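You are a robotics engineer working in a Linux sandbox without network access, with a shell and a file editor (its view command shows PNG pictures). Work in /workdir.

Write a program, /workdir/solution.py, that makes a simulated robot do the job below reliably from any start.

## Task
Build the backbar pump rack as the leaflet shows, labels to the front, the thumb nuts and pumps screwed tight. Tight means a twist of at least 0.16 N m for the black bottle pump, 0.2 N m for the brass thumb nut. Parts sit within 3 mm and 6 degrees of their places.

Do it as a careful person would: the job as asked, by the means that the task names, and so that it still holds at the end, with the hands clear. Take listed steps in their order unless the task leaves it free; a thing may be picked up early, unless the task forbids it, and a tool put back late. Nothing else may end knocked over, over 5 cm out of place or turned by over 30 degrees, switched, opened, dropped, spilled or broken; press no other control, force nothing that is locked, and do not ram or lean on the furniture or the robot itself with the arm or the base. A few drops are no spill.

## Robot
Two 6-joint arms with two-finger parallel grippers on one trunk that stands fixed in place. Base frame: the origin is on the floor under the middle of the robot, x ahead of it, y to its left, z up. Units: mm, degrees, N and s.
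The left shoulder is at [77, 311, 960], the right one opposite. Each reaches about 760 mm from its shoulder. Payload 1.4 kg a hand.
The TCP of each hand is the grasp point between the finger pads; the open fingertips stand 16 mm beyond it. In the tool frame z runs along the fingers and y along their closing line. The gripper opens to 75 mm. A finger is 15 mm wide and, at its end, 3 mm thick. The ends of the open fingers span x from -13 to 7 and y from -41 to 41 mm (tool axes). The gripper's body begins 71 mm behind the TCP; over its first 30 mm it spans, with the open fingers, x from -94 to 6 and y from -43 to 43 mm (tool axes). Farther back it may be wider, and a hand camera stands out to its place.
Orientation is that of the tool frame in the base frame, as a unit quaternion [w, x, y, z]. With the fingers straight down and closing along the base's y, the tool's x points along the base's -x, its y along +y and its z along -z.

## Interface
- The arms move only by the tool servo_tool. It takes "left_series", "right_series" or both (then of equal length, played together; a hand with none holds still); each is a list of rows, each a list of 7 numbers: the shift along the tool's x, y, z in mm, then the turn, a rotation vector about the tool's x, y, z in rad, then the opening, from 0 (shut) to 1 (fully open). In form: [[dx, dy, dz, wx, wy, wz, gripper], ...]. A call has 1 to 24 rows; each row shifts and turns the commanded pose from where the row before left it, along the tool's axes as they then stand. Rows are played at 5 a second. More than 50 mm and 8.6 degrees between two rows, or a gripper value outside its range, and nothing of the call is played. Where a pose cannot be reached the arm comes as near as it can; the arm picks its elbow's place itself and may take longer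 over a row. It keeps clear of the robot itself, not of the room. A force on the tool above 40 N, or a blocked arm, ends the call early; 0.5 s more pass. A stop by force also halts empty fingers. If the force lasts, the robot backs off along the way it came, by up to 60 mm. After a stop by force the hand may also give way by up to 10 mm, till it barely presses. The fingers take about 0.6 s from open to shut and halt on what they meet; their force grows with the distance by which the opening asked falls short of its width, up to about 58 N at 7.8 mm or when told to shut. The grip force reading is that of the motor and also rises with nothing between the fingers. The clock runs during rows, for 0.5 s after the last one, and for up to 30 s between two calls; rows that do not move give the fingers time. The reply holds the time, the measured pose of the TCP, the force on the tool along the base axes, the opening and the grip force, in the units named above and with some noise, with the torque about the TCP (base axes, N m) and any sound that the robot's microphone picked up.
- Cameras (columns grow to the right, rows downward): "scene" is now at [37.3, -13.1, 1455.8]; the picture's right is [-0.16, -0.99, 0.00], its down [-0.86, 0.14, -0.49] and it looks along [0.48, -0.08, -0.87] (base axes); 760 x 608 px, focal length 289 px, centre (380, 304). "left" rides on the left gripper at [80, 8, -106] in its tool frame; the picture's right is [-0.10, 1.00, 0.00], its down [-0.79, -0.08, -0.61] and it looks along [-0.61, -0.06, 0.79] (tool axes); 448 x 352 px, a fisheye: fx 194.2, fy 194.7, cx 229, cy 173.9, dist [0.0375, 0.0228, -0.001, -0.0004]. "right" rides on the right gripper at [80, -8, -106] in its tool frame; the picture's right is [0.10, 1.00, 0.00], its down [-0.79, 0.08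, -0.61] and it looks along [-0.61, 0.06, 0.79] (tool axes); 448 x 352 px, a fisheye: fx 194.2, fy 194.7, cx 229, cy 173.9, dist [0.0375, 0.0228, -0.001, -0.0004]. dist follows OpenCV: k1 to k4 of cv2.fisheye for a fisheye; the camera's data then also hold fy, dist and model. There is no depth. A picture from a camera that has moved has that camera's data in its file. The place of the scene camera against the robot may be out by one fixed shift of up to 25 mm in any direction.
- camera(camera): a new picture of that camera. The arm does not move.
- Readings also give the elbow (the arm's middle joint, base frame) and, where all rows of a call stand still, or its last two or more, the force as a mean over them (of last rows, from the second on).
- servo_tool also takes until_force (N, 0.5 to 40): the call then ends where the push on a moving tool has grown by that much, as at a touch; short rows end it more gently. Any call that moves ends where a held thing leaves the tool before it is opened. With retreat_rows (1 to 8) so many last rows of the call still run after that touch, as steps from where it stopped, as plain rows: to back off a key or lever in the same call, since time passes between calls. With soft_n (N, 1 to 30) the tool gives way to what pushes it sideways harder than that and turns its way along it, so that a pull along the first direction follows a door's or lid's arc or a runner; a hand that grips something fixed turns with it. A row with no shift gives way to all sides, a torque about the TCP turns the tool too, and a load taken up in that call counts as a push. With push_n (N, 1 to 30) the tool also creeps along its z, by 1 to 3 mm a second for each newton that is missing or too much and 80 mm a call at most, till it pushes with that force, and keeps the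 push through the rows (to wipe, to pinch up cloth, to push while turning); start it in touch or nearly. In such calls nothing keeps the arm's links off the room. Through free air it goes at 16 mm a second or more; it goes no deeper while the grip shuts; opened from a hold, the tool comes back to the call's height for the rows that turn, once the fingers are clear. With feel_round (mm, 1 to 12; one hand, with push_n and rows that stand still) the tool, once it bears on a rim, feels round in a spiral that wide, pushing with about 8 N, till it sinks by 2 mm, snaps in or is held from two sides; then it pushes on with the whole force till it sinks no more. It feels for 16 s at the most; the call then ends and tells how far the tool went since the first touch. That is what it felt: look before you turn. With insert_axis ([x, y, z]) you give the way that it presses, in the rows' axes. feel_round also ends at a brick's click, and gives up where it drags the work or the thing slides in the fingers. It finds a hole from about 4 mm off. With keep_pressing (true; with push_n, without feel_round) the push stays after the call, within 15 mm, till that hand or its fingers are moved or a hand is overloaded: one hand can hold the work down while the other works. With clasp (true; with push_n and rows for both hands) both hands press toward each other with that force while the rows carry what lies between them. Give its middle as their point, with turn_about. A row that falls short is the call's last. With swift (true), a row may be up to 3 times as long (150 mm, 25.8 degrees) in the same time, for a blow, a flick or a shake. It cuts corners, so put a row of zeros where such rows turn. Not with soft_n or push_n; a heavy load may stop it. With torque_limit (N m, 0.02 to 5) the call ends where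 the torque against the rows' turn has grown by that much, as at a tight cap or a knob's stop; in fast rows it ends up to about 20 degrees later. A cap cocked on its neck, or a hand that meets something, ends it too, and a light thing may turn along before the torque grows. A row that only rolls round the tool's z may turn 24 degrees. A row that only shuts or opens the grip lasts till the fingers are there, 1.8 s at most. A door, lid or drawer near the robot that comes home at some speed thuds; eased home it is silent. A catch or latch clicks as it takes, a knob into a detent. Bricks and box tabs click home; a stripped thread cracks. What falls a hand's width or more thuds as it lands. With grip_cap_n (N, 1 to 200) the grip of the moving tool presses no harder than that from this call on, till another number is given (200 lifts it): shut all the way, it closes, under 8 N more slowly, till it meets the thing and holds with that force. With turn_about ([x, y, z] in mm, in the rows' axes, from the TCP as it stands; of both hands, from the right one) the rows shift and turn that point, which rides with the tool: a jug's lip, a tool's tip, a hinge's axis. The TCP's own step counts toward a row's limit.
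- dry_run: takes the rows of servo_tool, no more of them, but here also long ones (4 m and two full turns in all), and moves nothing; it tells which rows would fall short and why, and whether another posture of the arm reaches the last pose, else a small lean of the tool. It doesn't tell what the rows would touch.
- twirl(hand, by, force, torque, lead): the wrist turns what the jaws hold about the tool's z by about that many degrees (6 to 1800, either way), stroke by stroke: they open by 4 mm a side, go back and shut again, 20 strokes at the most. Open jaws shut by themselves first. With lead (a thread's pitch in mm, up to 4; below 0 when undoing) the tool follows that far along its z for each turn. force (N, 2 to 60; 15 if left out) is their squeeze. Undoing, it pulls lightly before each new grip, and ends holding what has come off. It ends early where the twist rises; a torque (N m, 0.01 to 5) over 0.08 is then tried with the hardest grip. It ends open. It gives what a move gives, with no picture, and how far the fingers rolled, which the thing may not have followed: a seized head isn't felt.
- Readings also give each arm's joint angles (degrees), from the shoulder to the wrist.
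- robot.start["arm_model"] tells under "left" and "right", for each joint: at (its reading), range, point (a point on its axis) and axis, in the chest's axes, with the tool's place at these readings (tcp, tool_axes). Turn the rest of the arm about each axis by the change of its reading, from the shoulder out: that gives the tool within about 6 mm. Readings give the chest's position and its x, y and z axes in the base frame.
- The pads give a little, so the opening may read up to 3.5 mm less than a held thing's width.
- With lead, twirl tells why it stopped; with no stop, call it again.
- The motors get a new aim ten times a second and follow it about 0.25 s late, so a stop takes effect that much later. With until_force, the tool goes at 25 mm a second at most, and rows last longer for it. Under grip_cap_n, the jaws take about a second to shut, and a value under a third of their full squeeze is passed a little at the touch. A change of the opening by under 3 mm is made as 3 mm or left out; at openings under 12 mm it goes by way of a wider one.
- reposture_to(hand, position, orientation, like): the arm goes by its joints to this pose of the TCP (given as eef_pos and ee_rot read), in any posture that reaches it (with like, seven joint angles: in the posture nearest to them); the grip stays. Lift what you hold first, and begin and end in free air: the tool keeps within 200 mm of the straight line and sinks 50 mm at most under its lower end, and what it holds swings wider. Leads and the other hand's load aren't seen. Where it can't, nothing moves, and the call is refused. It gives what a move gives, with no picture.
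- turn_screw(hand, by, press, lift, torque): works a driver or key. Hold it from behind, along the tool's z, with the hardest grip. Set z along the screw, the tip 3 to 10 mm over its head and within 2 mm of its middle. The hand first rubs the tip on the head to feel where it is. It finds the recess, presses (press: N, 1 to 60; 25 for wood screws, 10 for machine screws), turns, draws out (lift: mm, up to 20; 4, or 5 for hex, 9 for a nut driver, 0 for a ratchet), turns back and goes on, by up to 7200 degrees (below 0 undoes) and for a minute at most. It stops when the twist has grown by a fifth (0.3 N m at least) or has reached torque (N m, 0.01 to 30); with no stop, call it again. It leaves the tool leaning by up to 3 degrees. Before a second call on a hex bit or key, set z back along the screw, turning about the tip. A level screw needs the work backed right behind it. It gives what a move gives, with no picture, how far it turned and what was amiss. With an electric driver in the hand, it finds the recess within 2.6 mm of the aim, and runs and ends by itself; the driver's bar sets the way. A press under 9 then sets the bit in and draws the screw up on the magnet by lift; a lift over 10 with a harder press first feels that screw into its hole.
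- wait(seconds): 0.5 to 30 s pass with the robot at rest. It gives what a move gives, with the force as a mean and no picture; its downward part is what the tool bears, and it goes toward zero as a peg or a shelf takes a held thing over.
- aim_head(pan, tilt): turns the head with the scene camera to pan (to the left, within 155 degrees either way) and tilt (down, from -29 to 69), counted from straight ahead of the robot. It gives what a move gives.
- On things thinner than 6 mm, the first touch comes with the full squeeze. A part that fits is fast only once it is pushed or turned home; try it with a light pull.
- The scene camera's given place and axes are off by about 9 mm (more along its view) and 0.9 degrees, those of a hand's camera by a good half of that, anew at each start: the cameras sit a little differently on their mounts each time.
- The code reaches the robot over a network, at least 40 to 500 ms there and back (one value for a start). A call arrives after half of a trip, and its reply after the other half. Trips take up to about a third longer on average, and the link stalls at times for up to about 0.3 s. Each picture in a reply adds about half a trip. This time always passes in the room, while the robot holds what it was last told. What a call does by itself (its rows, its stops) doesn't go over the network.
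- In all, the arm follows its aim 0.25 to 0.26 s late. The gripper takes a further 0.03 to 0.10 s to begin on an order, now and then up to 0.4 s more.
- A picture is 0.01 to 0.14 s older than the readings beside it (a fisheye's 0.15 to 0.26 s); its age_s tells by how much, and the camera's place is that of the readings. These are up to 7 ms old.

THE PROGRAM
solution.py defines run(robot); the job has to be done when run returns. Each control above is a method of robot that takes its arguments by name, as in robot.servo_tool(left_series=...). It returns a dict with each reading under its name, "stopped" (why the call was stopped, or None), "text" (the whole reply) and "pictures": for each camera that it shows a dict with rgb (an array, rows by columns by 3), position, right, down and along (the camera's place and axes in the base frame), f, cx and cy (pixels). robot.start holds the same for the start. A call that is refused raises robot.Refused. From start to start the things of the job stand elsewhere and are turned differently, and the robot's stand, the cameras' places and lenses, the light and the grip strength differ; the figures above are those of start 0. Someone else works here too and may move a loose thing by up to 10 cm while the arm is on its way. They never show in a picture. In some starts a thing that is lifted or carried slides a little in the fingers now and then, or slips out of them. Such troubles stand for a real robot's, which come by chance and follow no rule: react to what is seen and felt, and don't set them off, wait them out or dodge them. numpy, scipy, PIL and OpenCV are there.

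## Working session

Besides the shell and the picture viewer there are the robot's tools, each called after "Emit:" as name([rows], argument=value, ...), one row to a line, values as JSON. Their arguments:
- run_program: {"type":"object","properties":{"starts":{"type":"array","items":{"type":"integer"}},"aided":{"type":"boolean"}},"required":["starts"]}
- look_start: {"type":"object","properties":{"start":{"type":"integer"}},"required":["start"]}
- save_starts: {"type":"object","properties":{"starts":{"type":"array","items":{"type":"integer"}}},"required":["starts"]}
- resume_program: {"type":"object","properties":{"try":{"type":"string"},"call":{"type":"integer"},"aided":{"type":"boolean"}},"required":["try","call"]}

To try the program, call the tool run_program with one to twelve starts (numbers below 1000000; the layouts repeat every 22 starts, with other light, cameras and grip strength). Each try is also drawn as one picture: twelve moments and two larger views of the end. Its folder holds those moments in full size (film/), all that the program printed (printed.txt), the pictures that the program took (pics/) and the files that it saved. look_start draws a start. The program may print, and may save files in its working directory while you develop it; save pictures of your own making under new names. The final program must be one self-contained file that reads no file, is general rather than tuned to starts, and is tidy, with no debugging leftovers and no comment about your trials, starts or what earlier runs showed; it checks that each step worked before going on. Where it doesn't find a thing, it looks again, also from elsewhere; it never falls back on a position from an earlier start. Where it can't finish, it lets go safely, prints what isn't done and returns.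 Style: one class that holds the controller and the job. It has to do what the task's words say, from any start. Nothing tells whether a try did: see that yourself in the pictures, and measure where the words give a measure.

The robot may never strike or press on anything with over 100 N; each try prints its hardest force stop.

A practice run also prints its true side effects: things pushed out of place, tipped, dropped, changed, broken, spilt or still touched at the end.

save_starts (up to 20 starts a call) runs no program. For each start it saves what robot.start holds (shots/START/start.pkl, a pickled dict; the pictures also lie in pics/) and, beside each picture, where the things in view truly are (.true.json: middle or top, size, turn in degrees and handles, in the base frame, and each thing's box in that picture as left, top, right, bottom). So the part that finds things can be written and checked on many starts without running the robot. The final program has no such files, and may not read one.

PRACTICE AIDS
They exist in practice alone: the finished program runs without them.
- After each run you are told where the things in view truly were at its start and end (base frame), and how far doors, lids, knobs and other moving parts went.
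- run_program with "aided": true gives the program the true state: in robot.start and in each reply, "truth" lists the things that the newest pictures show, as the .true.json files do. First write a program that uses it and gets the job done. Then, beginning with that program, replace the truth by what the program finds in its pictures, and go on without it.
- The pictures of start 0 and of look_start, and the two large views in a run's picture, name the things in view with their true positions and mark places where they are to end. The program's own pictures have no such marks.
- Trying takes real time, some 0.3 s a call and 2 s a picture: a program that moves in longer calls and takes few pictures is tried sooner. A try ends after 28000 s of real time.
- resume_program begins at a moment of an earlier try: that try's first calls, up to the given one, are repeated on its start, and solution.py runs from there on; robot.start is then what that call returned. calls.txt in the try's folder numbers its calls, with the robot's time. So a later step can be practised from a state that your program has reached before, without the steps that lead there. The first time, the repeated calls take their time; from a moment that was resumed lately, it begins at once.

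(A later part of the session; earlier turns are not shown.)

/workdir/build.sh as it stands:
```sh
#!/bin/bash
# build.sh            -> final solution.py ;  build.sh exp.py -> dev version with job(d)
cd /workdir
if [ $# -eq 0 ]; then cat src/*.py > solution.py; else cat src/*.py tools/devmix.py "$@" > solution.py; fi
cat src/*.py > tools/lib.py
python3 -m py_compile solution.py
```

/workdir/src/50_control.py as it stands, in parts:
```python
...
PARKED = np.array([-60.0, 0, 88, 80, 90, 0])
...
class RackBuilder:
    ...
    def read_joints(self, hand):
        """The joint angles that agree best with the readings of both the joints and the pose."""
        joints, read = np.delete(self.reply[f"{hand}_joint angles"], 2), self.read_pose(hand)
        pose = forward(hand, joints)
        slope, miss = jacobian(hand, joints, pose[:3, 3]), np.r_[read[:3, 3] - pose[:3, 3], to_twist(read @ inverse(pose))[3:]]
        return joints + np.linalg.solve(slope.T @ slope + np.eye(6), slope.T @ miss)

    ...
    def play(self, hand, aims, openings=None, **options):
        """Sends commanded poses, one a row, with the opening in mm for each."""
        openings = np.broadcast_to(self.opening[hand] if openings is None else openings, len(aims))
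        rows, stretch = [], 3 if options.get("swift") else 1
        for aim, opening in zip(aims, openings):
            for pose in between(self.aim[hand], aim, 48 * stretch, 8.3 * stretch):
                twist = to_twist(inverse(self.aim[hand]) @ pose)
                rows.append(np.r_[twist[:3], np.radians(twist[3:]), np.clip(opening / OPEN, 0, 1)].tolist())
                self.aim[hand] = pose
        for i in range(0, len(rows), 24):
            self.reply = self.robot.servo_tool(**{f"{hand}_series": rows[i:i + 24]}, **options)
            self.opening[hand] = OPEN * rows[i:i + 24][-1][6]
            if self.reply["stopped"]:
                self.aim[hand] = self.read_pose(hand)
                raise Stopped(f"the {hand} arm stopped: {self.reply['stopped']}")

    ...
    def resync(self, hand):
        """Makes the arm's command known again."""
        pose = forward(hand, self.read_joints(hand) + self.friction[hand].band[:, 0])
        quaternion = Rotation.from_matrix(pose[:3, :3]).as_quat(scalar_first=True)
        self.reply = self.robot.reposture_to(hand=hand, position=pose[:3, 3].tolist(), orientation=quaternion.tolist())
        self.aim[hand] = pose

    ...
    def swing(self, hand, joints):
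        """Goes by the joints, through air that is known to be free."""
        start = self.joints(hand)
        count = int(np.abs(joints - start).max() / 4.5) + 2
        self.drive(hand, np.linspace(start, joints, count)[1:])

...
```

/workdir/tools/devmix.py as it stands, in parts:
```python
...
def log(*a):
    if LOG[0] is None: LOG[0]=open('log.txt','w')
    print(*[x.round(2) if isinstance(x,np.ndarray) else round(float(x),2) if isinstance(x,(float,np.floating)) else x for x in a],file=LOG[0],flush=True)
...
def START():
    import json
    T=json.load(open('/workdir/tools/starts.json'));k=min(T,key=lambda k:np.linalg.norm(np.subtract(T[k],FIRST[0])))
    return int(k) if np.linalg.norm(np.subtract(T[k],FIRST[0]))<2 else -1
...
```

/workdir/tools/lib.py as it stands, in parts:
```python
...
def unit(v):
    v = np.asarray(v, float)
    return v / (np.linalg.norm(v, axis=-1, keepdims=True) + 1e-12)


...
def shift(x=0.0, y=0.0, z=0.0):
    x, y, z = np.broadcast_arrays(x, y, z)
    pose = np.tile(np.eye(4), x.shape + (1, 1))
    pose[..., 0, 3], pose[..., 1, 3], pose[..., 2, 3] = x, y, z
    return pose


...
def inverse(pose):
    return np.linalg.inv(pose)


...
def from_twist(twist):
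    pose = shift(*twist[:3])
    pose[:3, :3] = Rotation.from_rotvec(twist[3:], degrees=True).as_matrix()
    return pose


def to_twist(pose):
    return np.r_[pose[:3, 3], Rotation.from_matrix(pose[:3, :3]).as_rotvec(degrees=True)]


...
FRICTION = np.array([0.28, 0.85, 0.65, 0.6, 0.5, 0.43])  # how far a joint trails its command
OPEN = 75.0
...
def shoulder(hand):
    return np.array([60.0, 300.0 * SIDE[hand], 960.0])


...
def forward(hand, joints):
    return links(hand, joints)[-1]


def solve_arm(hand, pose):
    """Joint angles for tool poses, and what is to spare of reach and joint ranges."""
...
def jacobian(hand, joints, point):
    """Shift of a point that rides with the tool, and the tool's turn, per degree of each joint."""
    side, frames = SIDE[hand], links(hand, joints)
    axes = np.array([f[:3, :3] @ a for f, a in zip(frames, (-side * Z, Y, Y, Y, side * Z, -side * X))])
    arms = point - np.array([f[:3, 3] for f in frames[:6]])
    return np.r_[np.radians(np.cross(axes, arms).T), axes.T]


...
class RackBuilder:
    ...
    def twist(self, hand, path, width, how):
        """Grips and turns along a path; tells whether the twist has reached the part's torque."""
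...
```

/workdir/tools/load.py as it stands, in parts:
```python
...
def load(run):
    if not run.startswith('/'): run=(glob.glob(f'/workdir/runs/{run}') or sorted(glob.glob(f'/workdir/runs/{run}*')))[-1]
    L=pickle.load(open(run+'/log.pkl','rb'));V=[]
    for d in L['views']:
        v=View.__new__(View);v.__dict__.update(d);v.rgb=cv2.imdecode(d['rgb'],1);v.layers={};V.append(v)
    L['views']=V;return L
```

```bash
cd /workdir; for s in 0 1 2 3 4 5 6 7; do echo -n "v$s radial: "; grep "^T" runs/028_start$s/log.txt | awk '{printf "%.1f ", $NF}'; echo; grep "^T" runs/028_start$s/log.txt | sed -n '2p;$p'; done
```

```text
v0 radial: 1.2 1.2 1.0 0.6 1.2 1.3 0.7 1.0 1.3 1.4 0.7 0.7 0.9 0.8 1.3 1.1 1.5 1.6 1.0 0.5 1.1 1.2 1.0 1.4 1.6 1.1 1.9 1.5 2.0 1.8 
T 1 [ 0.25  0.3   0.57 -0.88  0.58  0.49] [ 1.74 -0.8  -4.27] 1.24
T 29 [ 0.98  0.17 -0.99  0.23  0.68  0.54] [ 5.44 -7.4   5.33] 1.83
v1 radial: -1.2 0.0 -0.1 0.2 0.7 1.1 1.8 1.2 0.8 1.1 1.3 2.0 1.6 2.9 2.6 3.1 3.2 3.5 2.6 3.8 3.6 3.7 4.3 4.4 4.2 4.7 4.1 6.0 4.7 4.7 
T 1 [-0.08 -1.21  0.73 -1.17 -0.8  -0.52] [ 0.43 -0.89 10.02] 0.02
T 29 [ 0.38  0.82 -3.05  1.62 -0.69 -0.24] [ 6.83 -3.59  9.32] 4.66
v2 radial: 0.5 0.8 0.5 -0.2 -0.7 -0.5 -1.3 -1.5 -2.1 -1.9 -3.1 -3.0 -2.8 -3.1 -3.8 -3.9 -4.3 -4.5 -4.7 -6.0 -5.6 -5.9 -6.5 -6.8 -6.8 -7.3 -7.9 -7.7 -8.4 -8.9 
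T 1 [ 0.22  0.81 -0.63  0.67  0.49  0.31] [ 1.2  -0.82 -5.32] 0.75
T 29 [ 1.59 -1.65  3.6  -0.79  1.11  0.44] [ -2.5  -15.92  -7.32] -8.92
v3 radial: 1.9 2.0 1.2 0.8 0.9 0.8 0.7 0.6 -0.1 1.0 
T 3 [ 0.12  0.76 -0.34 -0.11  0.54  0.54] [ 1.98  0.57 -4.56] 2.04
T 27 [ 0.21  0.25 -0.29 -0.02  0.43  0.42] [ 1.48 -0.83 -0.06] 0.99
v4 radial: -0.8 -1.1 -0.6 -0.2 -0.6 0.3 -0.3 0.1 -0.2 0.2 -0.4 0.4 0.6 0.3 -0.2 0.2 0.3 -0.2 0.6 -0.5 0.2 0.7 0.1 0.8 1.1 0.9 0.9 1.0 1.6 1.2 
T 1 [-0.22 -1.34  0.99 -1.05 -0.81 -0.48] [-1.19 -0.09  9.  ] -1.11
T 29 [-0.54 -1.38  2.45 -3.23 -1.14 -0.99] [-0.19  3.31  5.  ] 1.23
v5 radial: -1.8 -1.5 -0.9 -1.5 -1.5 -1.6 -1.0 -1.8 -0.7 -0.5 -1.1 -0.9 -0.9 -0.7 -1.1 -1.7 -1.4 -1.5 -1.3 -0.7 -1.5 -0.8 -1.3 -1.0 -0.9 -1.4 -0.8 -1.1 -1.4 -1.6 
T 1 [ 0.09 -1.2   0.42 -0.57  0.63 -0.26] [-1.86  0.35 11.13] -1.54
T 29 [ 0.05 -1.32  0.97 -1.08  0.31 -0.63] [-1.86  0.15  9.63] -1.62
v6 radial: -1.9 -0.5 -0.6 -0.7 -0.5 -0.3 -0.5 -0.3 0.3 0.3 0.5 1.2 0.4 -0.1 0.2 -0.2 -0.6 -0.7 -0.8 -1.1 -1.1 -0.9 0.8 -0.1 -0.2 -0.2 -0.4 -1.0 -1.3 -1.4 
T 1 [ 0.17 -0.11  0.57 -0.45  0.58  0.53] [-0.25 -0.64 -1.53] -0.49
T 29 [ 0.07 -0.26  1.29 -0.82  0.4   0.39] [-1.35 -0.34 -4.23] -1.37
v7 radial: 1.1 1.6 0.7 0.5 1.0 1.0 1.0 0.9 0.2 0.6 0.3 0.6 0.6 0.3 0.0 -0.2 0.0 0.1 0.3 0.0 -0.2 -0.7 0.2 -0.3 -0.4 -0.2 -0.4 -0.7 -1.4 -0.7 
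T 1 [ 0.08  0.2   0.35 -0.8   0.24  0.33] [ 1.65  0.13 -2.03] 1.55
T 29 [ 0.32 -0.1  -1.25  1.33  0.28  0.28] [ 0.55 -2.77  6.37] -0.68
```

```bash
cd /workdir/tools && cat > fr7.py <<'E'
import pickle,sys
from lib import *
np.set_printoptions(precision=2,suppress=True,linewidth=200,floatmode='fixed',sign=' ')
hand='left'
def rp(r):
    p=shift(*r[f'{hand}_eef_pos']);p[:3,:3]=Rotation.from_quat(r[f'{hand}_ee_rot'],scalar_first=True).as_matrix();return p
def tw(r): return from_twist(np.r_[r[:3],np.degrees(r[3:6])])
for s in (0,1,2,4,5,6,7):
  L=pickle.load(open(f'/workdir/runs/028_start{s}/log.pkl','rb'));print('v',s)
  for a,b in ((9,9),(1,9),(1,3),(1,4),(2,3),(2,4),(0,9)):
    A=None;E=[]
    for n,name,kw,r in L['calls']:
        if name=='reposture_to':
            A=shift(*kw['position']);A[:3,:3]=Rotation.from_quat(kw['orientation'],scalar_first=True).as_matrix()
        if name=='servo_tool' and A is not None:
            for w in np.array(kw[f'{hand}_series']): A=A@tw(np.r_[w[:3].round(a),w[3:6].round(b)])
            m=rp(r);E.append(np.r_[(A-m)[:3,3],to_twist(A@inverse(m))[3:]])
    E=np.array(E)[2:][::(2 if s==7 else 1)];print('  ',a,b,np.polyfit(np.linspace(0,1,len(E)),E,1)[0])
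E
python3 fr7.py; sed -n '5,6p' ../runs/028_start0/calls.txt | cut -c1-400
```

```text
v 0
   9 9 [ 3.70 -6.37  7.44  0.20 -0.32 -0.59]
   1 9 [-0.99  0.88  5.48  0.20 -0.32 -0.59]
   1 3 [-0.99  0.88  5.48  0.20 -0.32 -0.59]
   1 4 [-0.99  0.88  5.48  0.20 -0.32 -0.59]
   2 3 [ 4.00 -5.64  7.04  0.20 -0.32 -0.59]
   2 4 [ 4.00 -5.64  7.04  0.20 -0.32 -0.59]
   0 9 [  7.60  -9.90 -54.95   0.20  -0.32  -0.59]
v 1
   9 9 [ 6.66 -1.80  0.92 -0.30  0.58 -0.31]
   1 9 [-1.13  1.59 -0.97 -0.30  0.58 -0.31]
   1 3 [-0.90  0.69 -1.27 -7.58 -1.00 -1.33]
   1 4 [-1.10  1.60 -0.99 -0.27  0.38 -0.23]
   2 3 [ 7.03 -2.40  0.95 -7.58 -1.00 -1.33]
   2 4 [ 6.90 -1.54  0.90 -0.27  0.38 -0.23]
   0 9 [  8.02  -8.15 -61.47  -0.30   0.58  -0.31]
v 2
   9 9 [ -2.77 -16.03  -2.38   0.07   0.33  -0.91]
   1 9 [-0.28  0.02 -0.70  0.07  0.33 -0.91]
   1 3 [-0.29  0.02 -0.70  0.07  0.33 -0.91]
   1 4 [-0.28  0.02 -0.70  0.07  0.33 -0.91]
   2 3 [ -2.90 -16.57  -2.10   0.07   0.33  -0.91]
   2 4 [ -2.90 -16.57  -2.10   0.07   0.33  -0.91]
   0 9 [ 76.35  31.43 -13.01   0.07   0.33  -0.91]
v 4
   9 9 [ 0.41  3.02 -4.17  0.15 -0.63 -0.11]
   1 9 [ 0.12 -0.30  0.54  0.15 -0.63 -0.11]
   1 3 [ 0.34 -0.22  0.53  0.52 -3.19  0.93]
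   1 4 [ 0.12 -0.28  0.53  0.38 -0.64  0.05]
   2 3 [ 0.69  2.99 -4.15  0.52 -3.19  0.93]
   2 4 [ 0.38  2.92 -4.16  0.38 -0.64  0.05]
   0 9 [  2.68 -22.30 -39.98   0.15  -0.63  -0.11]
v 5
   9 9 [ 0.05 -0.02 -0.21  0.10  0.05 -0.05]
   1 9 [ 0.05 -0.02 -0.21  0.10  0.05 -0.05]
   1 3 [ 0.05 -0.02 -0.21  2.54 -2.02  0.22]
   1 4 [ 0.05 -0.02 -0.21 -0.14  0.25 -0.08]
   2 3 [ 0.05 -0.02 -0.21  2.54 -2.02  0.22]
   2 4 [ 0.05 -0.02 -0.21 -0.14  0.25 -0.08]
   0 9 [ 0.05 -0.02 -0.21  0.10  0.05 -0.05]
v 6
   9 9 [-0.55 -0.37 -1.51 -0.02  0.10 -0.13]
   1 9 [-0.55 -0.37 -1.51 -0.02  0.10 -0.13]
   1 3 [-0.55 -0.37 -1.51 -0.02  0.10 -0.13]
   1 4 [-0.55 -0.37 -1.51 -0.02  0.10 -0.13]
   2 3 [-0.55 -0.37 -1.51 -0.02  0.10 -0.13]
   2 4 [-0.55 -0.37 -1.51 -0.02  0.10 -0.13]
   0 9 [-0.55 -0.37 -1.51 -0.02  0.10 -0.13]
v 7
   9 9 [-0.67 -3.04  7.79 -0.04  0.24 -0.27]
   1 9 [-0.72  0.41 -0.20 -0.04  0.24 -0.27]
   1 3 [-0.71  0.41 -0.20 -0.04  0.24 -0.27]
   1 4 [-0.72  0.41 -0.20 -0.04  0.24 -0.27]
   2 3 [-0.25 -2.55  7.79 -0.04  0.24 -0.27]
   2 4 [-0.25 -2.55  7.79 -0.04  0.24 -0.27]
   0 9 [ 78.59  -1.99 -13.32  -0.04   0.24  -0.27]
5 11.9 s servo_tool
6 14.5 s servo_tool
```

```bash
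cd /workdir && python3 - <<'E'
s=open('src/50_control.py').read()
old=s[s.index("                twist = to_twist(inverse(self.aim[hand]) @ pose)\n"):s.index("        for i in range(0, len(rows), 24):")]
new='''                twist = to_twist(inverse(self.aim[hand]) @ pose)
                step, spin = twist[:3].round(1), np.radians(twist[3:]).round(4)  # as fine as the robot takes them
                rows.append([*step.tolist(), *spin.tolist(), float(np.clip(opening / OPEN, 0, 1))])
                self.aim[hand] = self.aim[hand] @ from_twist(np.r_[step, np.degrees(spin)])
'''
s=s.replace(old,new);open('src/50_control.py','w').write(s)
E
cat > tools/ex18.py <<'E'
def job(d):
    h='left';d.swing(h,PARKED);d.resync(h);rng=np.random.default_rng(0)
    q=np.array([-20,34,67,20,114,18.]) if START()==1 else np.array([-30,10,85,50,80,0.]);d.swing(h,q)
    c=solve_arm(h,d.aim[h])[0];d.res=[]
    def go(tag,j,offs):
        nonlocal c
        a=d.read_joints(h);P=[c+o*np.eye(6)[j] for o in offs];d.play(h,[forward(h,p) for p in P]);c=P[-1];b=d.read_joints(h)
        d.res.append((tag,j,offs,a,b,c.copy()))
    for k in range(6):
        go('up',1,np.linspace(0,-3.2,4)[1:]);go('down',1,np.r_[1.6,np.linspace(1.6,3.2,6)[1:]])
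    for j in (0,3,4,2):
        B=2*FRICTION[j]
        for tag,pat in (('ramp',[-B-1.2,-B-1.2,-1.2,-.8,-.5,-.25,0]),('step',[-B-1,-B-1,0]),('two',[-B-1.4,-B-1.4,-.3,0])):
            home=0
            for k in range(7):
                t=rng.uniform(-.5,.5);go(tag,j,np.array(pat)+t-home);home=t
        for k in range(10): go('creep',j,[.12])
E
./build.sh tools/ex18.py
```

```text
(no output)
```

Emit:
run_program(starts=[1,2], aided=true)

```text
start 1: the program ran to its end; ended at 201 s after 139 calls; force stops 0; side effects: none; picture: runs/029_start1/film.png
truly, at the start (base frame, mm): purple backbar bottle middle [544.0, 145.0, 801.0], turned -5.0 degrees; purple name tag middle [352.0, 23.0, 763.0], turned -97.0 degrees; orange backbar bottle middle [641.0, 284.0, 801.0], turned -100.0 degrees; orange name tag middle [343.0, -48.0, 763.0], turned -97.0 degrees; green backbar bottle middle [446.0, 326.0, 801.0], turned -152.0 degrees; green name tag middle [360.0, 95.0, 763.0], turned -97.0 degrees; white keeper plate middle [421.0, -215.0, 756.0], turned -2.0 degrees; black drip pan middle [566.0, -313.0, 748.0], turned 2.0 degrees; steel drip grate middle [507.0, -420.0, 752.0], turned -7.0 degrees; black bottle pump middle [379.0, 248.0, 816.0], turned -90.0 degrees; black bottle pump middle [454.0, 248.0, 816.0], turned -90.0 degrees; black bottle pump middle [529.0, 248.0, 816.0], turned -90.0 degrees; brass thumb nut middle [301.0, -325.0, 746.0], turned -99.0 degrees; brass thumb nut middle [356.0, -314.0, 746.0], turned -72.0 degrees; wooden plate rest middle [421.0, -215.0, 747.0], turned -92.0 degrees; small yellow t-shirt middle [438.0, 558.0, 770.0], its own corners (two of the hem, then the upper outer ends) [[422.0, 593.0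, 748.0], [420.0, 566.0, 741.0], [352.0, 501.0, 741.0], [538.0, 587.0, 741.0]], the middle of its top edge [463.0, 516.0, 741.0], 21% lying open
truly, at the end (base frame, mm): purple backbar bottle middle [544.0, 145.0, 801.0], turned -5.0 degrees; purple name tag middle [352.0, 23.0, 763.0], turned -97.0 degrees; orange backbar bottle middle [641.0, 284.0, 801.0], turned -100.0 degrees; orange name tag middle [343.0, -48.0, 763.0], turned -97.0 degrees; green backbar bottle middle [446.0, 326.0, 801.0], turned -152.0 degrees; green name tag middle [360.0, 95.0, 763.0], turned -97.0 degrees; white keeper plate middle [421.0, -215.0, 756.0], turned -2.0 degrees; black drip pan middle [566.0, -313.0, 748.0], turned 2.0 degrees; steel drip grate middle [507.0, -420.0, 752.0], turned -7.0 degrees; black bottle pump middle [379.0, 248.0, 816.0], turned -90.0 degrees; black bottle pump middle [454.0, 248.0, 816.0], turned -90.0 degrees; black bottle pump middle [529.0, 248.0, 816.0], turned -90.0 degrees; brass thumb nut middle [301.0, -325.0, 746.0], turned -99.0 degrees; brass thumb nut middle [356.0, -314.0, 746.0], turned -72.0 degrees; wooden plate rest middle [421.0, -215.0, 747.0], turned -92.0 degrees; small yellow t-shirt middle [438.0, 558.0, 770.0], its own corners (two of the hem, then the upper outer ends) [[422.0, 593.0, 748.0], [420.0, 566.0, 741.0], [352.0, 501.0, 741.0], [538.0, 587.0, 741.0]], the middle of its top edge [463.0, 516.0, 741.0], 21% lying open

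start 2: the program ran to its end; ended at 201 s after 139 calls; force stops 0; side effects: none; picture: runs/029_start2/film.png
truly, at the start (base frame, mm): purple backbar bottle middle [727.0, 324.0, 801.0], turned -167.0 degrees; purple name tag middle [386.0, 82.0, 763.0], turned -85.0 degrees; orange backbar bottle middle [469.0, 212.0, 801.0], turned 139.0 degrees; orange name tag middle [393.0, 10.0, 763.0], turned -85.0 degrees; green backbar bottle middle [586.0, 205.0, 801.0], turned 84.0 degrees; green name tag middle [380.0, 154.0, 763.0], turned -85.0 degrees; white keeper plate middle [503.0, -169.0, 756.0], turned -1.0 degrees; black drip pan middle [533.0, -271.0, 748.0], turned -165.0 degrees; steel drip grate middle [554.0, -381.0, 752.0], turned 171.0 degrees; black bottle pump middle [429.0, 298.0, 816.0], turned -90.0 degrees; black bottle pump middle [504.0, 298.0, 816.0], turned -90.0 degrees; black bottle pump middle [579.0, 298.0, 816.0], turned -90.0 degrees; brass thumb nut middle [341.0, -253.0, 746.0], turned -73.0 degrees; brass thumb nut middle [356.0, -375.0, 746.0], turned -72.0 degrees; wooden tag holder middle [386.0, 82.0, 748.0], turned -85.0 degrees; wooden plate rest middle [503.0, -169.0, 747.0], turned -91.0 degrees
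truly, at the end (base frame, mm): purple backbar bottle middle [727.0, 324.0, 801.0], turned -167.0 degrees; purple name tag middle [386.0, 82.0, 763.0], turned -85.0 degrees; orange backbar bottle middle [469.0, 212.0, 801.0], turned 139.0 degrees; orange name tag middle [393.0, 10.0, 763.0], turned -85.0 degrees; green backbar bottle middle [586.0, 205.0, 801.0], turned 84.0 degrees; green name tag middle [380.0, 154.0, 763.0], turned -85.0 degrees; white keeper plate middle [503.0, -169.0, 756.0], turned -1.0 degrees; black drip pan middle [533.0, -271.0, 748.0], turned -165.0 degrees; steel drip grate middle [554.0, -381.0, 752.0], turned 171.0 degrees; black bottle pump middle [429.0, 298.0, 816.0], turned -90.0 degrees; black bottle pump middle [504.0, 298.0, 816.0], turned -90.0 degrees; black bottle pump middle [579.0, 298.0, 816.0], turned -90.0 degrees; brass thumb nut middle [341.0, -253.0, 746.0], turned -73.0 degrees; brass thumb nut middle [356.0, -375.0, 746.0], turned -72.0 degrees; small yellow t-shirt middle [488.0, 608.0, 770.0], its own corners (two of the hem, then the upper outer ends) [[472.0, 643.0, 748.0], [470.0, 616.0, 741.0], [402.0, 551.0, 741.0], [588.0, 637.0, 741.0]], the middle of its top edge [513.0, 566.0, 741.0], 21% lying open; wooden plate rest middle [503.0, -169.0, 747.0], turned -91.0 degrees
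```

```bash
cd /workdir/tools && cat > fr8.py <<'E'
import pickle,sys,itertools,numpy as np
np.set_printoptions(precision=2,suppress=True,linewidth=200,floatmode='fixed',sign=' ')
for run in sys.argv[1:]:
    R=pickle.load(open(f'/workdir/runs/{run}/log.pkl','rb'))['state'][0]['res'];print(run)
    for r in R[:12]:
        if r[0]=='down': print('down moved',r[4]-r[3],'trail',r[5]-r[4])
    for (tag,j),g in itertools.groupby(R[12:],key=lambda r:r[:2]):
        g=list(g);t=np.array([r[5][j]-r[4][j] for r in g]);o=np.array([r[4]-r[3] for r in g]);
        print(j+1,tag.ljust(5),t if tag!='creep' else o[:,j],'sd %.2f'%t.std(),'others max',np.abs(o).max(0))
E
python3 fr8.py 029_start1 029_start2
```

```text
029_start1
down moved [ 0.07  0.98  0.21 -0.65  0.15 -0.02] trail [ 0.07  0.64 -0.18  0.04  0.14  0.25]
down moved [ 0.00  1.19 -0.01 -0.12  0.02  0.02] trail [ 0.14  0.92 -0.22  0.11  0.06  0.23]
down moved [-0.01  0.58  0.29 -0.30 -0.00  0.05] trail [ 0.13  0.91 -0.24 -0.02  0.09  0.11]
down moved [ 0.04  1.21  0.44 -0.33  0.02  0.07] trail [ 0.02  0.87 -0.50  0.13  0.09  0.12]
down moved [ 0.01  0.91 -0.70  0.18 -0.00  0.03] trail [ 0.09  0.78  0.48 -0.26  0.13  0.11]
down moved [ 0.04  0.40  0.88 -0.55  0.07 -0.01] trail [ 0.01  0.95 -0.22 -0.17  0.05 -0.04]
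1 ramp  [ 0.37  0.34  0.31  0.18  0.25  0.24  0.14] sd 0.08 others max [ 0.73  0.40  0.95  0.63  0.21  0.10]
1 step  [ 0.35  0.41  0.31  0.49  0.43  0.24  0.43] sd 0.08 others max [ 1.05  0.10  0.92  0.40  0.12  0.11]
1 two   [ 0.23  0.15  0.57  0.52  0.35  0.50  0.26] sd 0.15 others max [ 0.47  0.10  0.77  0.24  0.20  0.09]
1 creep [ 0.16  0.08  0.12  0.09  0.09  0.00  0.26  0.21  0.01  0.11] sd 0.06 others max [ 0.26  0.05  0.07  0.07  0.15  0.08]
4 ramp  [-0.31  0.19 -0.36 -0.19 -0.33  0.39 -0.28] sd 0.27 others max [ 0.11  0.27  0.49  0.66  0.13  0.11]
4 step  [ 0.15  0.14  0.06  0.22  0.11  0.39  0.07] sd 0.10 others max [ 0.11  0.04  0.31  0.46  0.17  0.07]
4 two   [ 0.28  0.35 -0.03  0.26  0.48  0.01  0.13] sd 0.17 others max [ 0.09  0.06  0.26  0.79  0.10  0.08]
4 creep [-0.00  0.07  0.00  0.09  0.01  0.72  0.01  0.00 -0.06  0.13] sd 0.17 others max [ 0.23  0.08  0.05  0.72  0.09  0.07]
5 ramp  [ 0.60  0.69  0.49  0.58  0.55  0.53  0.58] sd 0.06 others max [ 0.10  0.09  0.63  0.47  0.63  0.20]
5 step  [ 0.42  0.67  0.72  0.66  0.60  0.51  0.66] sd 0.10 others max [ 0.14  0.05  0.38  0.20  0.76  0.09]
5 two   [ 0.37  0.52  0.24  0.47  0.53  0.62  0.50] sd 0.11 others max [ 0.11  0.07  0.43  0.28  0.40  0.15]
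5 creep [ 0.00  0.04  0.00  0.10 -0.00  0.73 -0.03  0.00  0.05 -0.01] sd 0.17 others max [ 0.12  0.06  0.07  0.04  0.73  0.02]
3 ramp  [ 0.54 -0.14 -0.34 -0.20 -0.06 -0.38  0.56] sd 0.37 others max [ 0.15  0.09  1.20  0.53  0.29  0.08]
3 step  [ 0.19  1.07  0.28  0.86  0.49  1.37  1.38] sd 0.46 others max [ 0.22  0.14  0.96  0.34  0.14  0.11]
3 two   [-0.31  0.84  0.85 -0.04  0.58 -0.20  0.14] sd 0.45 others max [ 0.14  0.11  2.19  0.43  0.08  0.14]
3 creep [-0.01 -0.01  0.00  0.14  0.01  0.01  0.51 -0.03  0.07  0.36] sd 0.14 others max [ 0.10  0.05  0.51  0.06  0.11  0.04]
029_start2
down moved [-0.01  1.40  0.06 -0.37 -0.18  0.04] trail [-0.04  0.91 -0.16 -0.09 -0.33  0.02]
down moved [-0.05  1.32  0.04 -0.10 -0.05 -0.01] trail [ 0.03  1.01 -0.12 -0.07 -0.26  0.03]
down moved [ 0.02  1.55  0.07 -0.13 -0.03  0.00] trail [-0.07  0.67 -0.06 -0.07 -0.30 -0.04]
down moved [-0.08  1.41  0.04 -0.09 -0.11 -0.06] trail [-0.01  0.65  0.03 -0.18 -0.13  0.01]
down moved [-0.02  1.31  0.08 -0.05 -0.15 -0.03] trail [ 0.04  0.78  0.05 -0.20 -0.11 -0.04]
down moved [ 0.03  1.80  0.04 -0.02 -0.14  0.07] trail [-0.05  0.64  0.10 -0.29 -0.10 -0.07]
1 ramp  [ 0.04  0.10  0.18  0.19  0.21  0.18  0.15] sd 0.05 others max [ 0.77  0.28  0.08  0.09  0.14  0.13]
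1 step  [ 0.23  0.32  0.38  0.05  0.19  0.12  0.24] sd 0.10 others max [ 0.95  0.04  0.05  0.04  0.09  0.07]
1 two   [ 0.11  0.24  0.08  0.13  0.15  0.22  0.23] sd 0.06 others max [ 0.84  0.04  0.03  0.02  0.07  0.08]
1 creep [ 0.18  0.13  0.07  0.14  0.27  0.07  0.06  0.03  0.16  0.14] sd 0.06 others max [ 0.27  0.05  0.06  0.04  0.16  0.09]
4 ramp  [ 0.28  0.37  0.86  0.79  0.67  0.32  0.29] sd 0.23 others max [ 0.10  0.10  0.11  0.96  0.11  0.04]
4 step  [-0.00  0.27  0.31 -0.00 -0.05  0.31  0.64] sd 0.23 others max [ 0.13  0.19  0.23  0.53  0.06  0.05]
4 two   [ 0.11  0.23  0.22  0.42  0.14  0.20  0.24] sd 0.09 others max [ 0.08  0.02  0.13  0.41  0.06  0.04]
4 creep [ 0.09 -0.01  0.34  0.04 -0.04  0.01  0.35  0.00  0.01  0.38] sd 0.11 others max [ 0.05  0.04  0.05  0.38  0.07  0.05]
5 ramp  [ 0.31  0.46  0.10  0.32  0.00  0.38  0.27] sd 0.15 others max [ 0.16  0.06  0.09  0.44  0.43  0.08]
5 step  [ 0.08  0.21  0.43  0.20  0.09  0.07  0.23] sd 0.12 others max [ 0.23  0.07  0.06  0.11  0.86  0.10]
5 two   [-0.16  0.31  0.46  0.38  0.35  0.08  0.20] sd 0.20 others max [ 0.19  0.03  0.08  0.15  0.71  0.08]
5 creep [-0.00  0.00  0.00  0.26  0.00 -0.07  0.93 -0.02  0.00  0.00] sd 0.23 others max [ 0.29  0.02  0.05  0.04  0.93  0.04]
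3 ramp  [ 0.60  0.44  0.26  0.59  0.25  0.71  0.64] sd 0.17 others max [ 0.12  0.10  1.08  0.15  0.28  0.09]
3 step  [ 0.48  0.67  0.95  0.62  1.13  0.44  0.65] sd 0.23 others max [ 0.15  0.06  0.96  0.14  0.12  0.06]
3 two   [ 1.13  0.85  0.59  0.62  0.16  1.05  0.44] sd 0.32 others max [ 0.16  0.09  0.87  0.20  0.13  0.09]
3 creep [ 0.01  0.33  0.03  0.01  0.41 -0.00 -0.00  0.20  0.01  0.06] sd 0.10 others max [ 0.22  0.08  0.41  0.06  0.13  0.06]
```

```bash
cd /workdir && head -4 runs/029_start1/calls.txt; cat > tools/ex19.py <<'E'
def job(d):
    h='left';d.swing(h,PARKED);d.resync(h);rng=np.random.default_rng(0)
    q=np.array([-20,34,67,20,114,18.]);d.swing(h,q)
    c=solve_arm(h,d.aim[h])[0];d.res=[]
    def go(tag,j,offs):
        nonlocal c
        a=d.read_joints(h);P=[c+o*np.eye(6)[j] for o in offs];t=d.robot.t
        for p in P:
            pose=forward(h,p);d.reply=d.robot.reposture_to(hand=h,position=pose[:3,3].tolist(),orientation=Rotation.from_matrix(pose[:3,:3]).as_quat(scalar_first=True).tolist(),like=np.insert(p,2,0).tolist());d.aim[h]=pose
        c=P[-1];b=d.read_joints(h)
        d.res.append((tag,j,offs,a,b,c.copy()));log(tag,j,d.robot.t-t)
    for k in range(6):
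        go('up',1,[-3.2]);go('down',1,[3.2])
    log(d.reply['text'])
    for j in (0,3,4,2):
        B=2*FRICTION[j];home=0
        for k in range(7):
            t=rng.uniform(-.5,.5);go('step',j,np.array([-B-1,0])+t-home);home=t
        for k in range(12): go('creep',j,[.08])
E
./build.sh tools/ex19.py
```

```text
1 2.5 s servo_tool
2 3.4 s reposture_to
3 7.0 s servo_tool
4 8.2 s servo_tool
```

Emit:
run_program(starts=[1], aided=true)

```text
start 1: the program ran to its end; ended at 114 s after 119 calls; force stops 0; side effects: none; picture: runs/030_start1/film.png
truly, at the start (base frame, mm): purple backbar bottle middle [544.0, 145.0, 801.0], turned -5.0 degrees; purple name tag middle [352.0, 23.0, 763.0], turned -97.0 degrees; orange backbar bottle middle [641.0, 284.0, 801.0], turned -100.0 degrees; orange name tag middle [343.0, -48.0, 763.0], turned -97.0 degrees; green backbar bottle middle [446.0, 326.0, 801.0], turned -152.0 degrees; green name tag middle [360.0, 95.0, 763.0], turned -97.0 degrees; white keeper plate middle [421.0, -215.0, 756.0], turned -2.0 degrees; black drip pan middle [566.0, -313.0, 748.0], turned 2.0 degrees; steel drip grate middle [507.0, -420.0, 752.0], turned -7.0 degrees; black bottle pump middle [379.0, 248.0, 816.0], turned -90.0 degrees; black bottle pump middle [454.0, 248.0, 816.0], turned -90.0 degrees; black bottle pump middle [529.0, 248.0, 816.0], turned -90.0 degrees; brass thumb nut middle [301.0, -325.0, 746.0], turned -99.0 degrees; brass thumb nut middle [356.0, -314.0, 746.0], turned -72.0 degrees; wooden plate rest middle [421.0, -215.0, 747.0], turned -92.0 degrees; small yellow t-shirt middle [438.0, 558.0, 770.0], its own corners (two of the hem, then the upper outer ends) [[422.0, 593.0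, 748.0], [420.0, 566.0, 741.0], [352.0, 501.0, 741.0], [538.0, 587.0, 741.0]], the middle of its top edge [463.0, 516.0, 741.0], 21% lying open
truly, at the end (base frame, mm): purple backbar bottle middle [544.0, 145.0, 801.0], turned -5.0 degrees; purple name tag middle [352.0, 23.0, 763.0], turned -97.0 degrees; orange backbar bottle middle [641.0, 284.0, 801.0], turned -100.0 degrees; orange name tag middle [343.0, -48.0, 763.0], turned -97.0 degrees; green backbar bottle middle [446.0, 326.0, 801.0], turned -152.0 degrees; green name tag middle [360.0, 95.0, 763.0], turned -97.0 degrees; white keeper plate middle [421.0, -215.0, 756.0], turned -2.0 degrees; black drip pan middle [566.0, -313.0, 748.0], turned 2.0 degrees; steel drip grate middle [507.0, -420.0, 752.0], turned -7.0 degrees; black bottle pump middle [379.0, 248.0, 816.0], turned -90.0 degrees; black bottle pump middle [454.0, 248.0, 816.0], turned -90.0 degrees; black bottle pump middle [529.0, 248.0, 816.0], turned -90.0 degrees; brass thumb nut middle [301.0, -325.0, 746.0], turned -99.0 degrees; brass thumb nut middle [356.0, -314.0, 746.0], turned -72.0 degrees; wooden plate rest middle [421.0, -215.0, 747.0], turned -92.0 degrees; small yellow t-shirt middle [438.0, 558.0, 770.0], its own corners (two of the hem, then the upper outer ends) [[422.0, 593.0, 748.0], [420.0, 566.0, 741.0], [352.0, 501.0, 741.0], [538.0, 587.0, 741.0]], the middle of its top edge [463.0, 516.0, 741.0], 21% lying open
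```

```bash
cd /workdir/tools && python3 fr8.py 030_start1; sed -n '1,2p;13,15p;34,45p' ../runs/030_start1/log.txt | cut -c1-250
```

```text
030_start1
down moved [-0.01  0.05  0.17 -1.19  0.08 -0.05] trail [ 0.12  1.36 -0.06  0.33  0.19  0.22]
down moved [-0.20 -0.13  0.25 -0.22 -0.08 -0.01] trail [ 0.28  1.49 -0.12 -0.01  0.20  0.18]
down moved [ 0.07  0.29  0.15 -0.28  0.08  0.04] trail [ 0.08  1.27 -0.03 -0.29  0.11  0.12]
down moved [ 0.02  0.23  0.27 -0.53 -0.02 -0.04] trail [ 0.09  1.29 -0.04  0.16  0.19  0.20]
down moved [-0.04  0.10  0.44 -0.33 -0.02 -0.01] trail [ 0.12  1.48 -0.28  0.34  0.22  0.18]
down moved [-0.06  0.20  0.25 -0.30  0.04 -0.01] trail [ 0.15  1.50 -0.33  0.15  0.18  0.16]
1 step  [ 0.44  0.43  0.38  0.43  0.24  0.35  0.42] sd 0.07 others max [ 0.99  0.74  0.11  0.37  0.10  0.17]
1 creep [ 0.30 -0.01  0.12  0.01  0.05  0.13  0.05  0.08  0.05  0.17  0.11  0.09] sd 0.05 others max [ 0.30  0.06  0.06  0.15  0.26  0.14]
4 step  [ 0.95  0.65  0.58  0.46  0.03  0.73  0.57] sd 0.26 others max [ 0.08  0.16  0.21  0.67  0.05  0.12]
4 creep [ 0.00  0.46  0.05  0.00 -0.05  0.02  0.64  0.04  0.00 -0.01 -0.00  0.01] sd 0.19 others max [ 0.03  0.06  0.06  0.64  0.07  0.04]
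5 step  [ 0.23  0.50  0.53  0.84  0.36  0.25  0.40] sd 0.19 others max [ 0.08  0.06  0.09  0.17  0.82  0.11]
5 creep [-0.04  0.00 -0.02  0.02  0.12  0.00  0.35 -0.01  0.06  0.00 -0.01  0.00] sd 0.11 others max [ 0.11  0.03  0.07  0.07  0.35  0.06]
3 step  [ 0.47 -0.22 -0.23 -0.33 -0.04  0.39  0.82] sd 0.40 others max [ 0.11  0.09  1.23  0.39  0.70  0.10]
3 creep [ 0.47  0.34 -0.01  0.01  0.07  0.04  0.39  0.07  0.14  0.04 -0.04  0.02] sd 0.13 others max [ 0.07  0.05  0.47  0.06  0.06  0.05]
up 1 0.9
down 1 0.9
time_s: 18.3
left_eef_pos: [605.6, 556.9, 1056.7]
left_ee_rot: [0.501, -0.377, 0.756, 0.189]
step 0 1.9
step 0 1.8
step 0 1.9
step 0 1.8
step 0 1.9
step 0 1.8
creep 0 1.0
creep 0 0.8
creep 0 1.0
creep 0 0.9
creep 0 0.9
creep 0 0.9
```

```bash
cd /workdir/tools && cat > fr9.py <<'E'
import pickle,sys,itertools
from lib import *
np.set_printoptions(precision=1,suppress=True,linewidth=200,floatmode='fixed',sign=' ')
for run in sys.argv[1:]:
    R=pickle.load(open(f'/workdir/runs/{run}/log.pkl','rb'))['state'][0]['res'];print(run)
    def dev(r,pure):
        a,b=r[3],r[4];e=a.copy();e[r[1]]=b[r[1]];P=forward('left',b);d=(P-forward('left',e))[:3,3]
        J=jacobian('left',b,P[:3,3])[:3,1]
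        if pure: d=d-J*d[2]/J[2]
        rad=unit((P[:3,3]-shoulder('left'))*[1,1,0]);return d@rad,d@np.cross(Z,rad),d[2]
    print('down',*[np.array(dev(r,1)[:2]) for r in R[:12] if r[0]=='down']);print('up  ',*[np.array(dev(r,1)[:2]) for r in R[:12] if r[0]=='up'])
    for (tag,j),g in itertools.groupby(R[12:],key=lambda r:r[:2]):
        o=np.array([dev(r,1) for r in g]);print(j+1,tag.ljust(5),'others radial',o[:,0],'tang rms',np.sqrt((o[:,1]**2).mean()).round(1))
E
python3 fr9.py 029_start1 029_start2 030_start1
```

```text
029_start1
down [ 1.2 -0.4] [ 0.4 -0.0] [-0.0  0.0] [-0.5 -0.3] [ 1.9 -0.3] [-1.3 -0.1]
up   [ 1.5 -1.1] [-0.4  1.0] [-0.4 -0.2] [ 0.1 -0.8] [ 0.3  0.7] [-0.8 -0.4]
1 ramp  others radial [-0.0  1.9 -0.6  0.1  0.3 -1.2 -0.2] tang rms 0.3
1 step  others radial [-0.3  1.8 -0.3  0.3 -0.9 -0.9  0.1] tang rms 0.2
1 two   others radial [ 0.8 -2.8  0.1  1.3  1.1  0.0 -0.2] tang rms 0.3
1 creep others radial [ 0.1  0.2  0.0 -0.1  0.1  0.1 -0.0 -0.1  0.1 -0.2] tang rms 0.2
4 ramp  others radial [ 1.6 -0.7 -0.4 -0.9  1.3 -0.1  0.1] tang rms 0.7
4 step  others radial [-0.9  0.2  0.2  0.5  0.1 -1.1 -0.6] tang rms 0.7
4 two   others radial [-0.1 -0.0  0.4 -0.8  0.8  0.4 -0.1] tang rms 0.6
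4 creep others radial [-0.0  0.2  0.0  0.1 -0.0 -0.0 -0.1 -0.0 -0.1  0.1] tang rms 0.8
5 ramp  others radial [-1.4 -0.3  0.2 -0.1 -0.9 -0.0  0.2] tang rms 0.7
5 step  others radial [-0.2 -0.2 -0.3  0.3  0.4  0.7 -0.3] tang rms 0.9
5 two   others radial [-0.5  0.2 -0.5 -0.2  0.2  0.1  0.1] tang rms 0.7
5 creep others radial [ 0.0  0.0  0.0  0.1 -0.0 -0.2  0.0  0.0  0.3  0.1] tang rms 0.5
3 ramp  others radial [-0.2  0.8 -0.2  0.3  0.9 -1.6 -1.2] tang rms 1.0
3 step  others radial [ 1.0 -0.4  1.0 -0.3  0.0  0.3 -1.0] tang rms 1.0
3 two   others radial [ 1.1 -1.0 -1.3  1.0  0.4  0.4  0.1] tang rms 1.1
3 creep others radial [ 0.0  0.0 -0.0  0.1 -0.0  0.1 -0.2  0.1  0.0 -0.0] tang rms 0.6
029_start2
down [ 1.3 -0.3] [ 0.2  0.2] [ 0.2 -0.2] [ 0.2  0.3] [-0.1 -0.3] [-0.1 -0.7]
up   [ 3.3 -0.8] [ 0.0  0.1] [ 0.1 -0.4] [-0.3 -0.4] [ 0.1  0.5] [-0.1  0.0]
1 ramp  others radial [ 0.1  0.0  0.3 -0.1 -0.3 -0.1  0.2] tang rms 0.2
1 step  others radial [-0.1 -0.0  0.2 -0.2 -0.1  0.3 -0.1] tang rms 0.1
1 two   others radial [ 0.1  0.0 -0.2  0.0  0.0  0.0  0.1] tang rms 0.1
1 creep others radial [-0.1  0.0  0.0  0.1  0.1 -0.2  0.2 -0.0  0.0  0.0] tang rms 0.2
4 ramp  others radial [ 0.2 -0.0  0.1 -0.0 -0.0  0.5 -0.0] tang rms 0.4
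4 step  others radial [-0.1  0.2  0.1 -0.1 -0.0  0.1  1.0] tang rms 0.6
4 two   others radial [-0.2 -0.0 -0.6 -0.0  0.2  0.0 -0.1] tang rms 0.2
4 creep others radial [ 0.1 -0.0 -0.2  0.2 -0.2 -0.0  0.2 -0.0  0.0 -0.1] tang rms 0.2
5 ramp  others radial [-1.8 -0.1 -0.3  0.0 -0.1  0.0 -0.1] tang rms 0.7
5 step  others radial [ 0.0 -0.0 -0.2 -0.2  0.1 -0.1  0.0] tang rms 0.9
5 two   others radial [ 0.0  0.1  0.2 -0.0  0.0 -0.3 -0.0] tang rms 0.6
5 creep others radial [ 0.0 -0.0  0.0 -0.0  0.0 -0.1  0.2 -0.0  0.0  0.1] tang rms 0.8
3 ramp  others radial [ 0.1  0.6 -0.0 -0.1  0.5  0.5 -0.6] tang rms 0.6
3 step  others radial [-0.6 -0.6  0.6  0.4 -0.6  0.3  0.3] tang rms 0.6
3 two   others radial [-0.5 -0.8  0.1  0.1  0.6 -0.3  0.2] tang rms 0.5
3 creep others radial [ 0.0  0.2  0.2 -0.0 -0.2  0.0  0.0 -0.1 -0.0  0.1] tang rms 0.7
030_start1
down [ 3.0  0.0] [-0.1  2.0] [ 0.3 -0.5] [ 0.7 -0.3] [-0.5  0.5] [ 0.0  0.8]
up   [ 1.8  0.8] [-1.1 -0.3] [-0.9 -1.2] [ 0.7  0.1] [ 0.3 -0.3] [-0.8 -0.2]
1 step  others radial [-0.1 -0.1  0.0  0.1 -0.4  0.0  0.9] tang rms 0.2
1 creep others radial [-0.2 -0.2 -0.1  0.0  0.2  0.0  0.1  0.0 -0.1  0.0 -0.0 -0.0] tang rms 0.2
4 step  others radial [-0.1  0.1  0.7 -0.2  0.2  0.2 -0.4] tang rms 0.5
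4 creep others radial [ 0.0  0.0  0.1 -0.0 -0.1  0.0  0.2  0.2  0.0  0.0 -0.0 -0.0] tang rms 0.1
5 step  others radial [-0.7 -0.3  0.1 -0.1 -0.2  0.2 -0.3] tang rms 0.6
5 creep others radial [-0.1  0.0 -0.1 -0.0 -0.0  0.0  0.1  0.1  0.0  0.0  0.0  0.0] tang rms 0.5
3 step  others radial [-0.4  0.9 -0.3 -1.0  0.8 -0.6 -1.2] tang rms 0.5
3 creep others radial [ 0.2  0.2 -0.1 -0.0  0.1 -0.1  0.2 -0.0 -0.0  0.1  0.1 -0.0] tang rms 0.4
```

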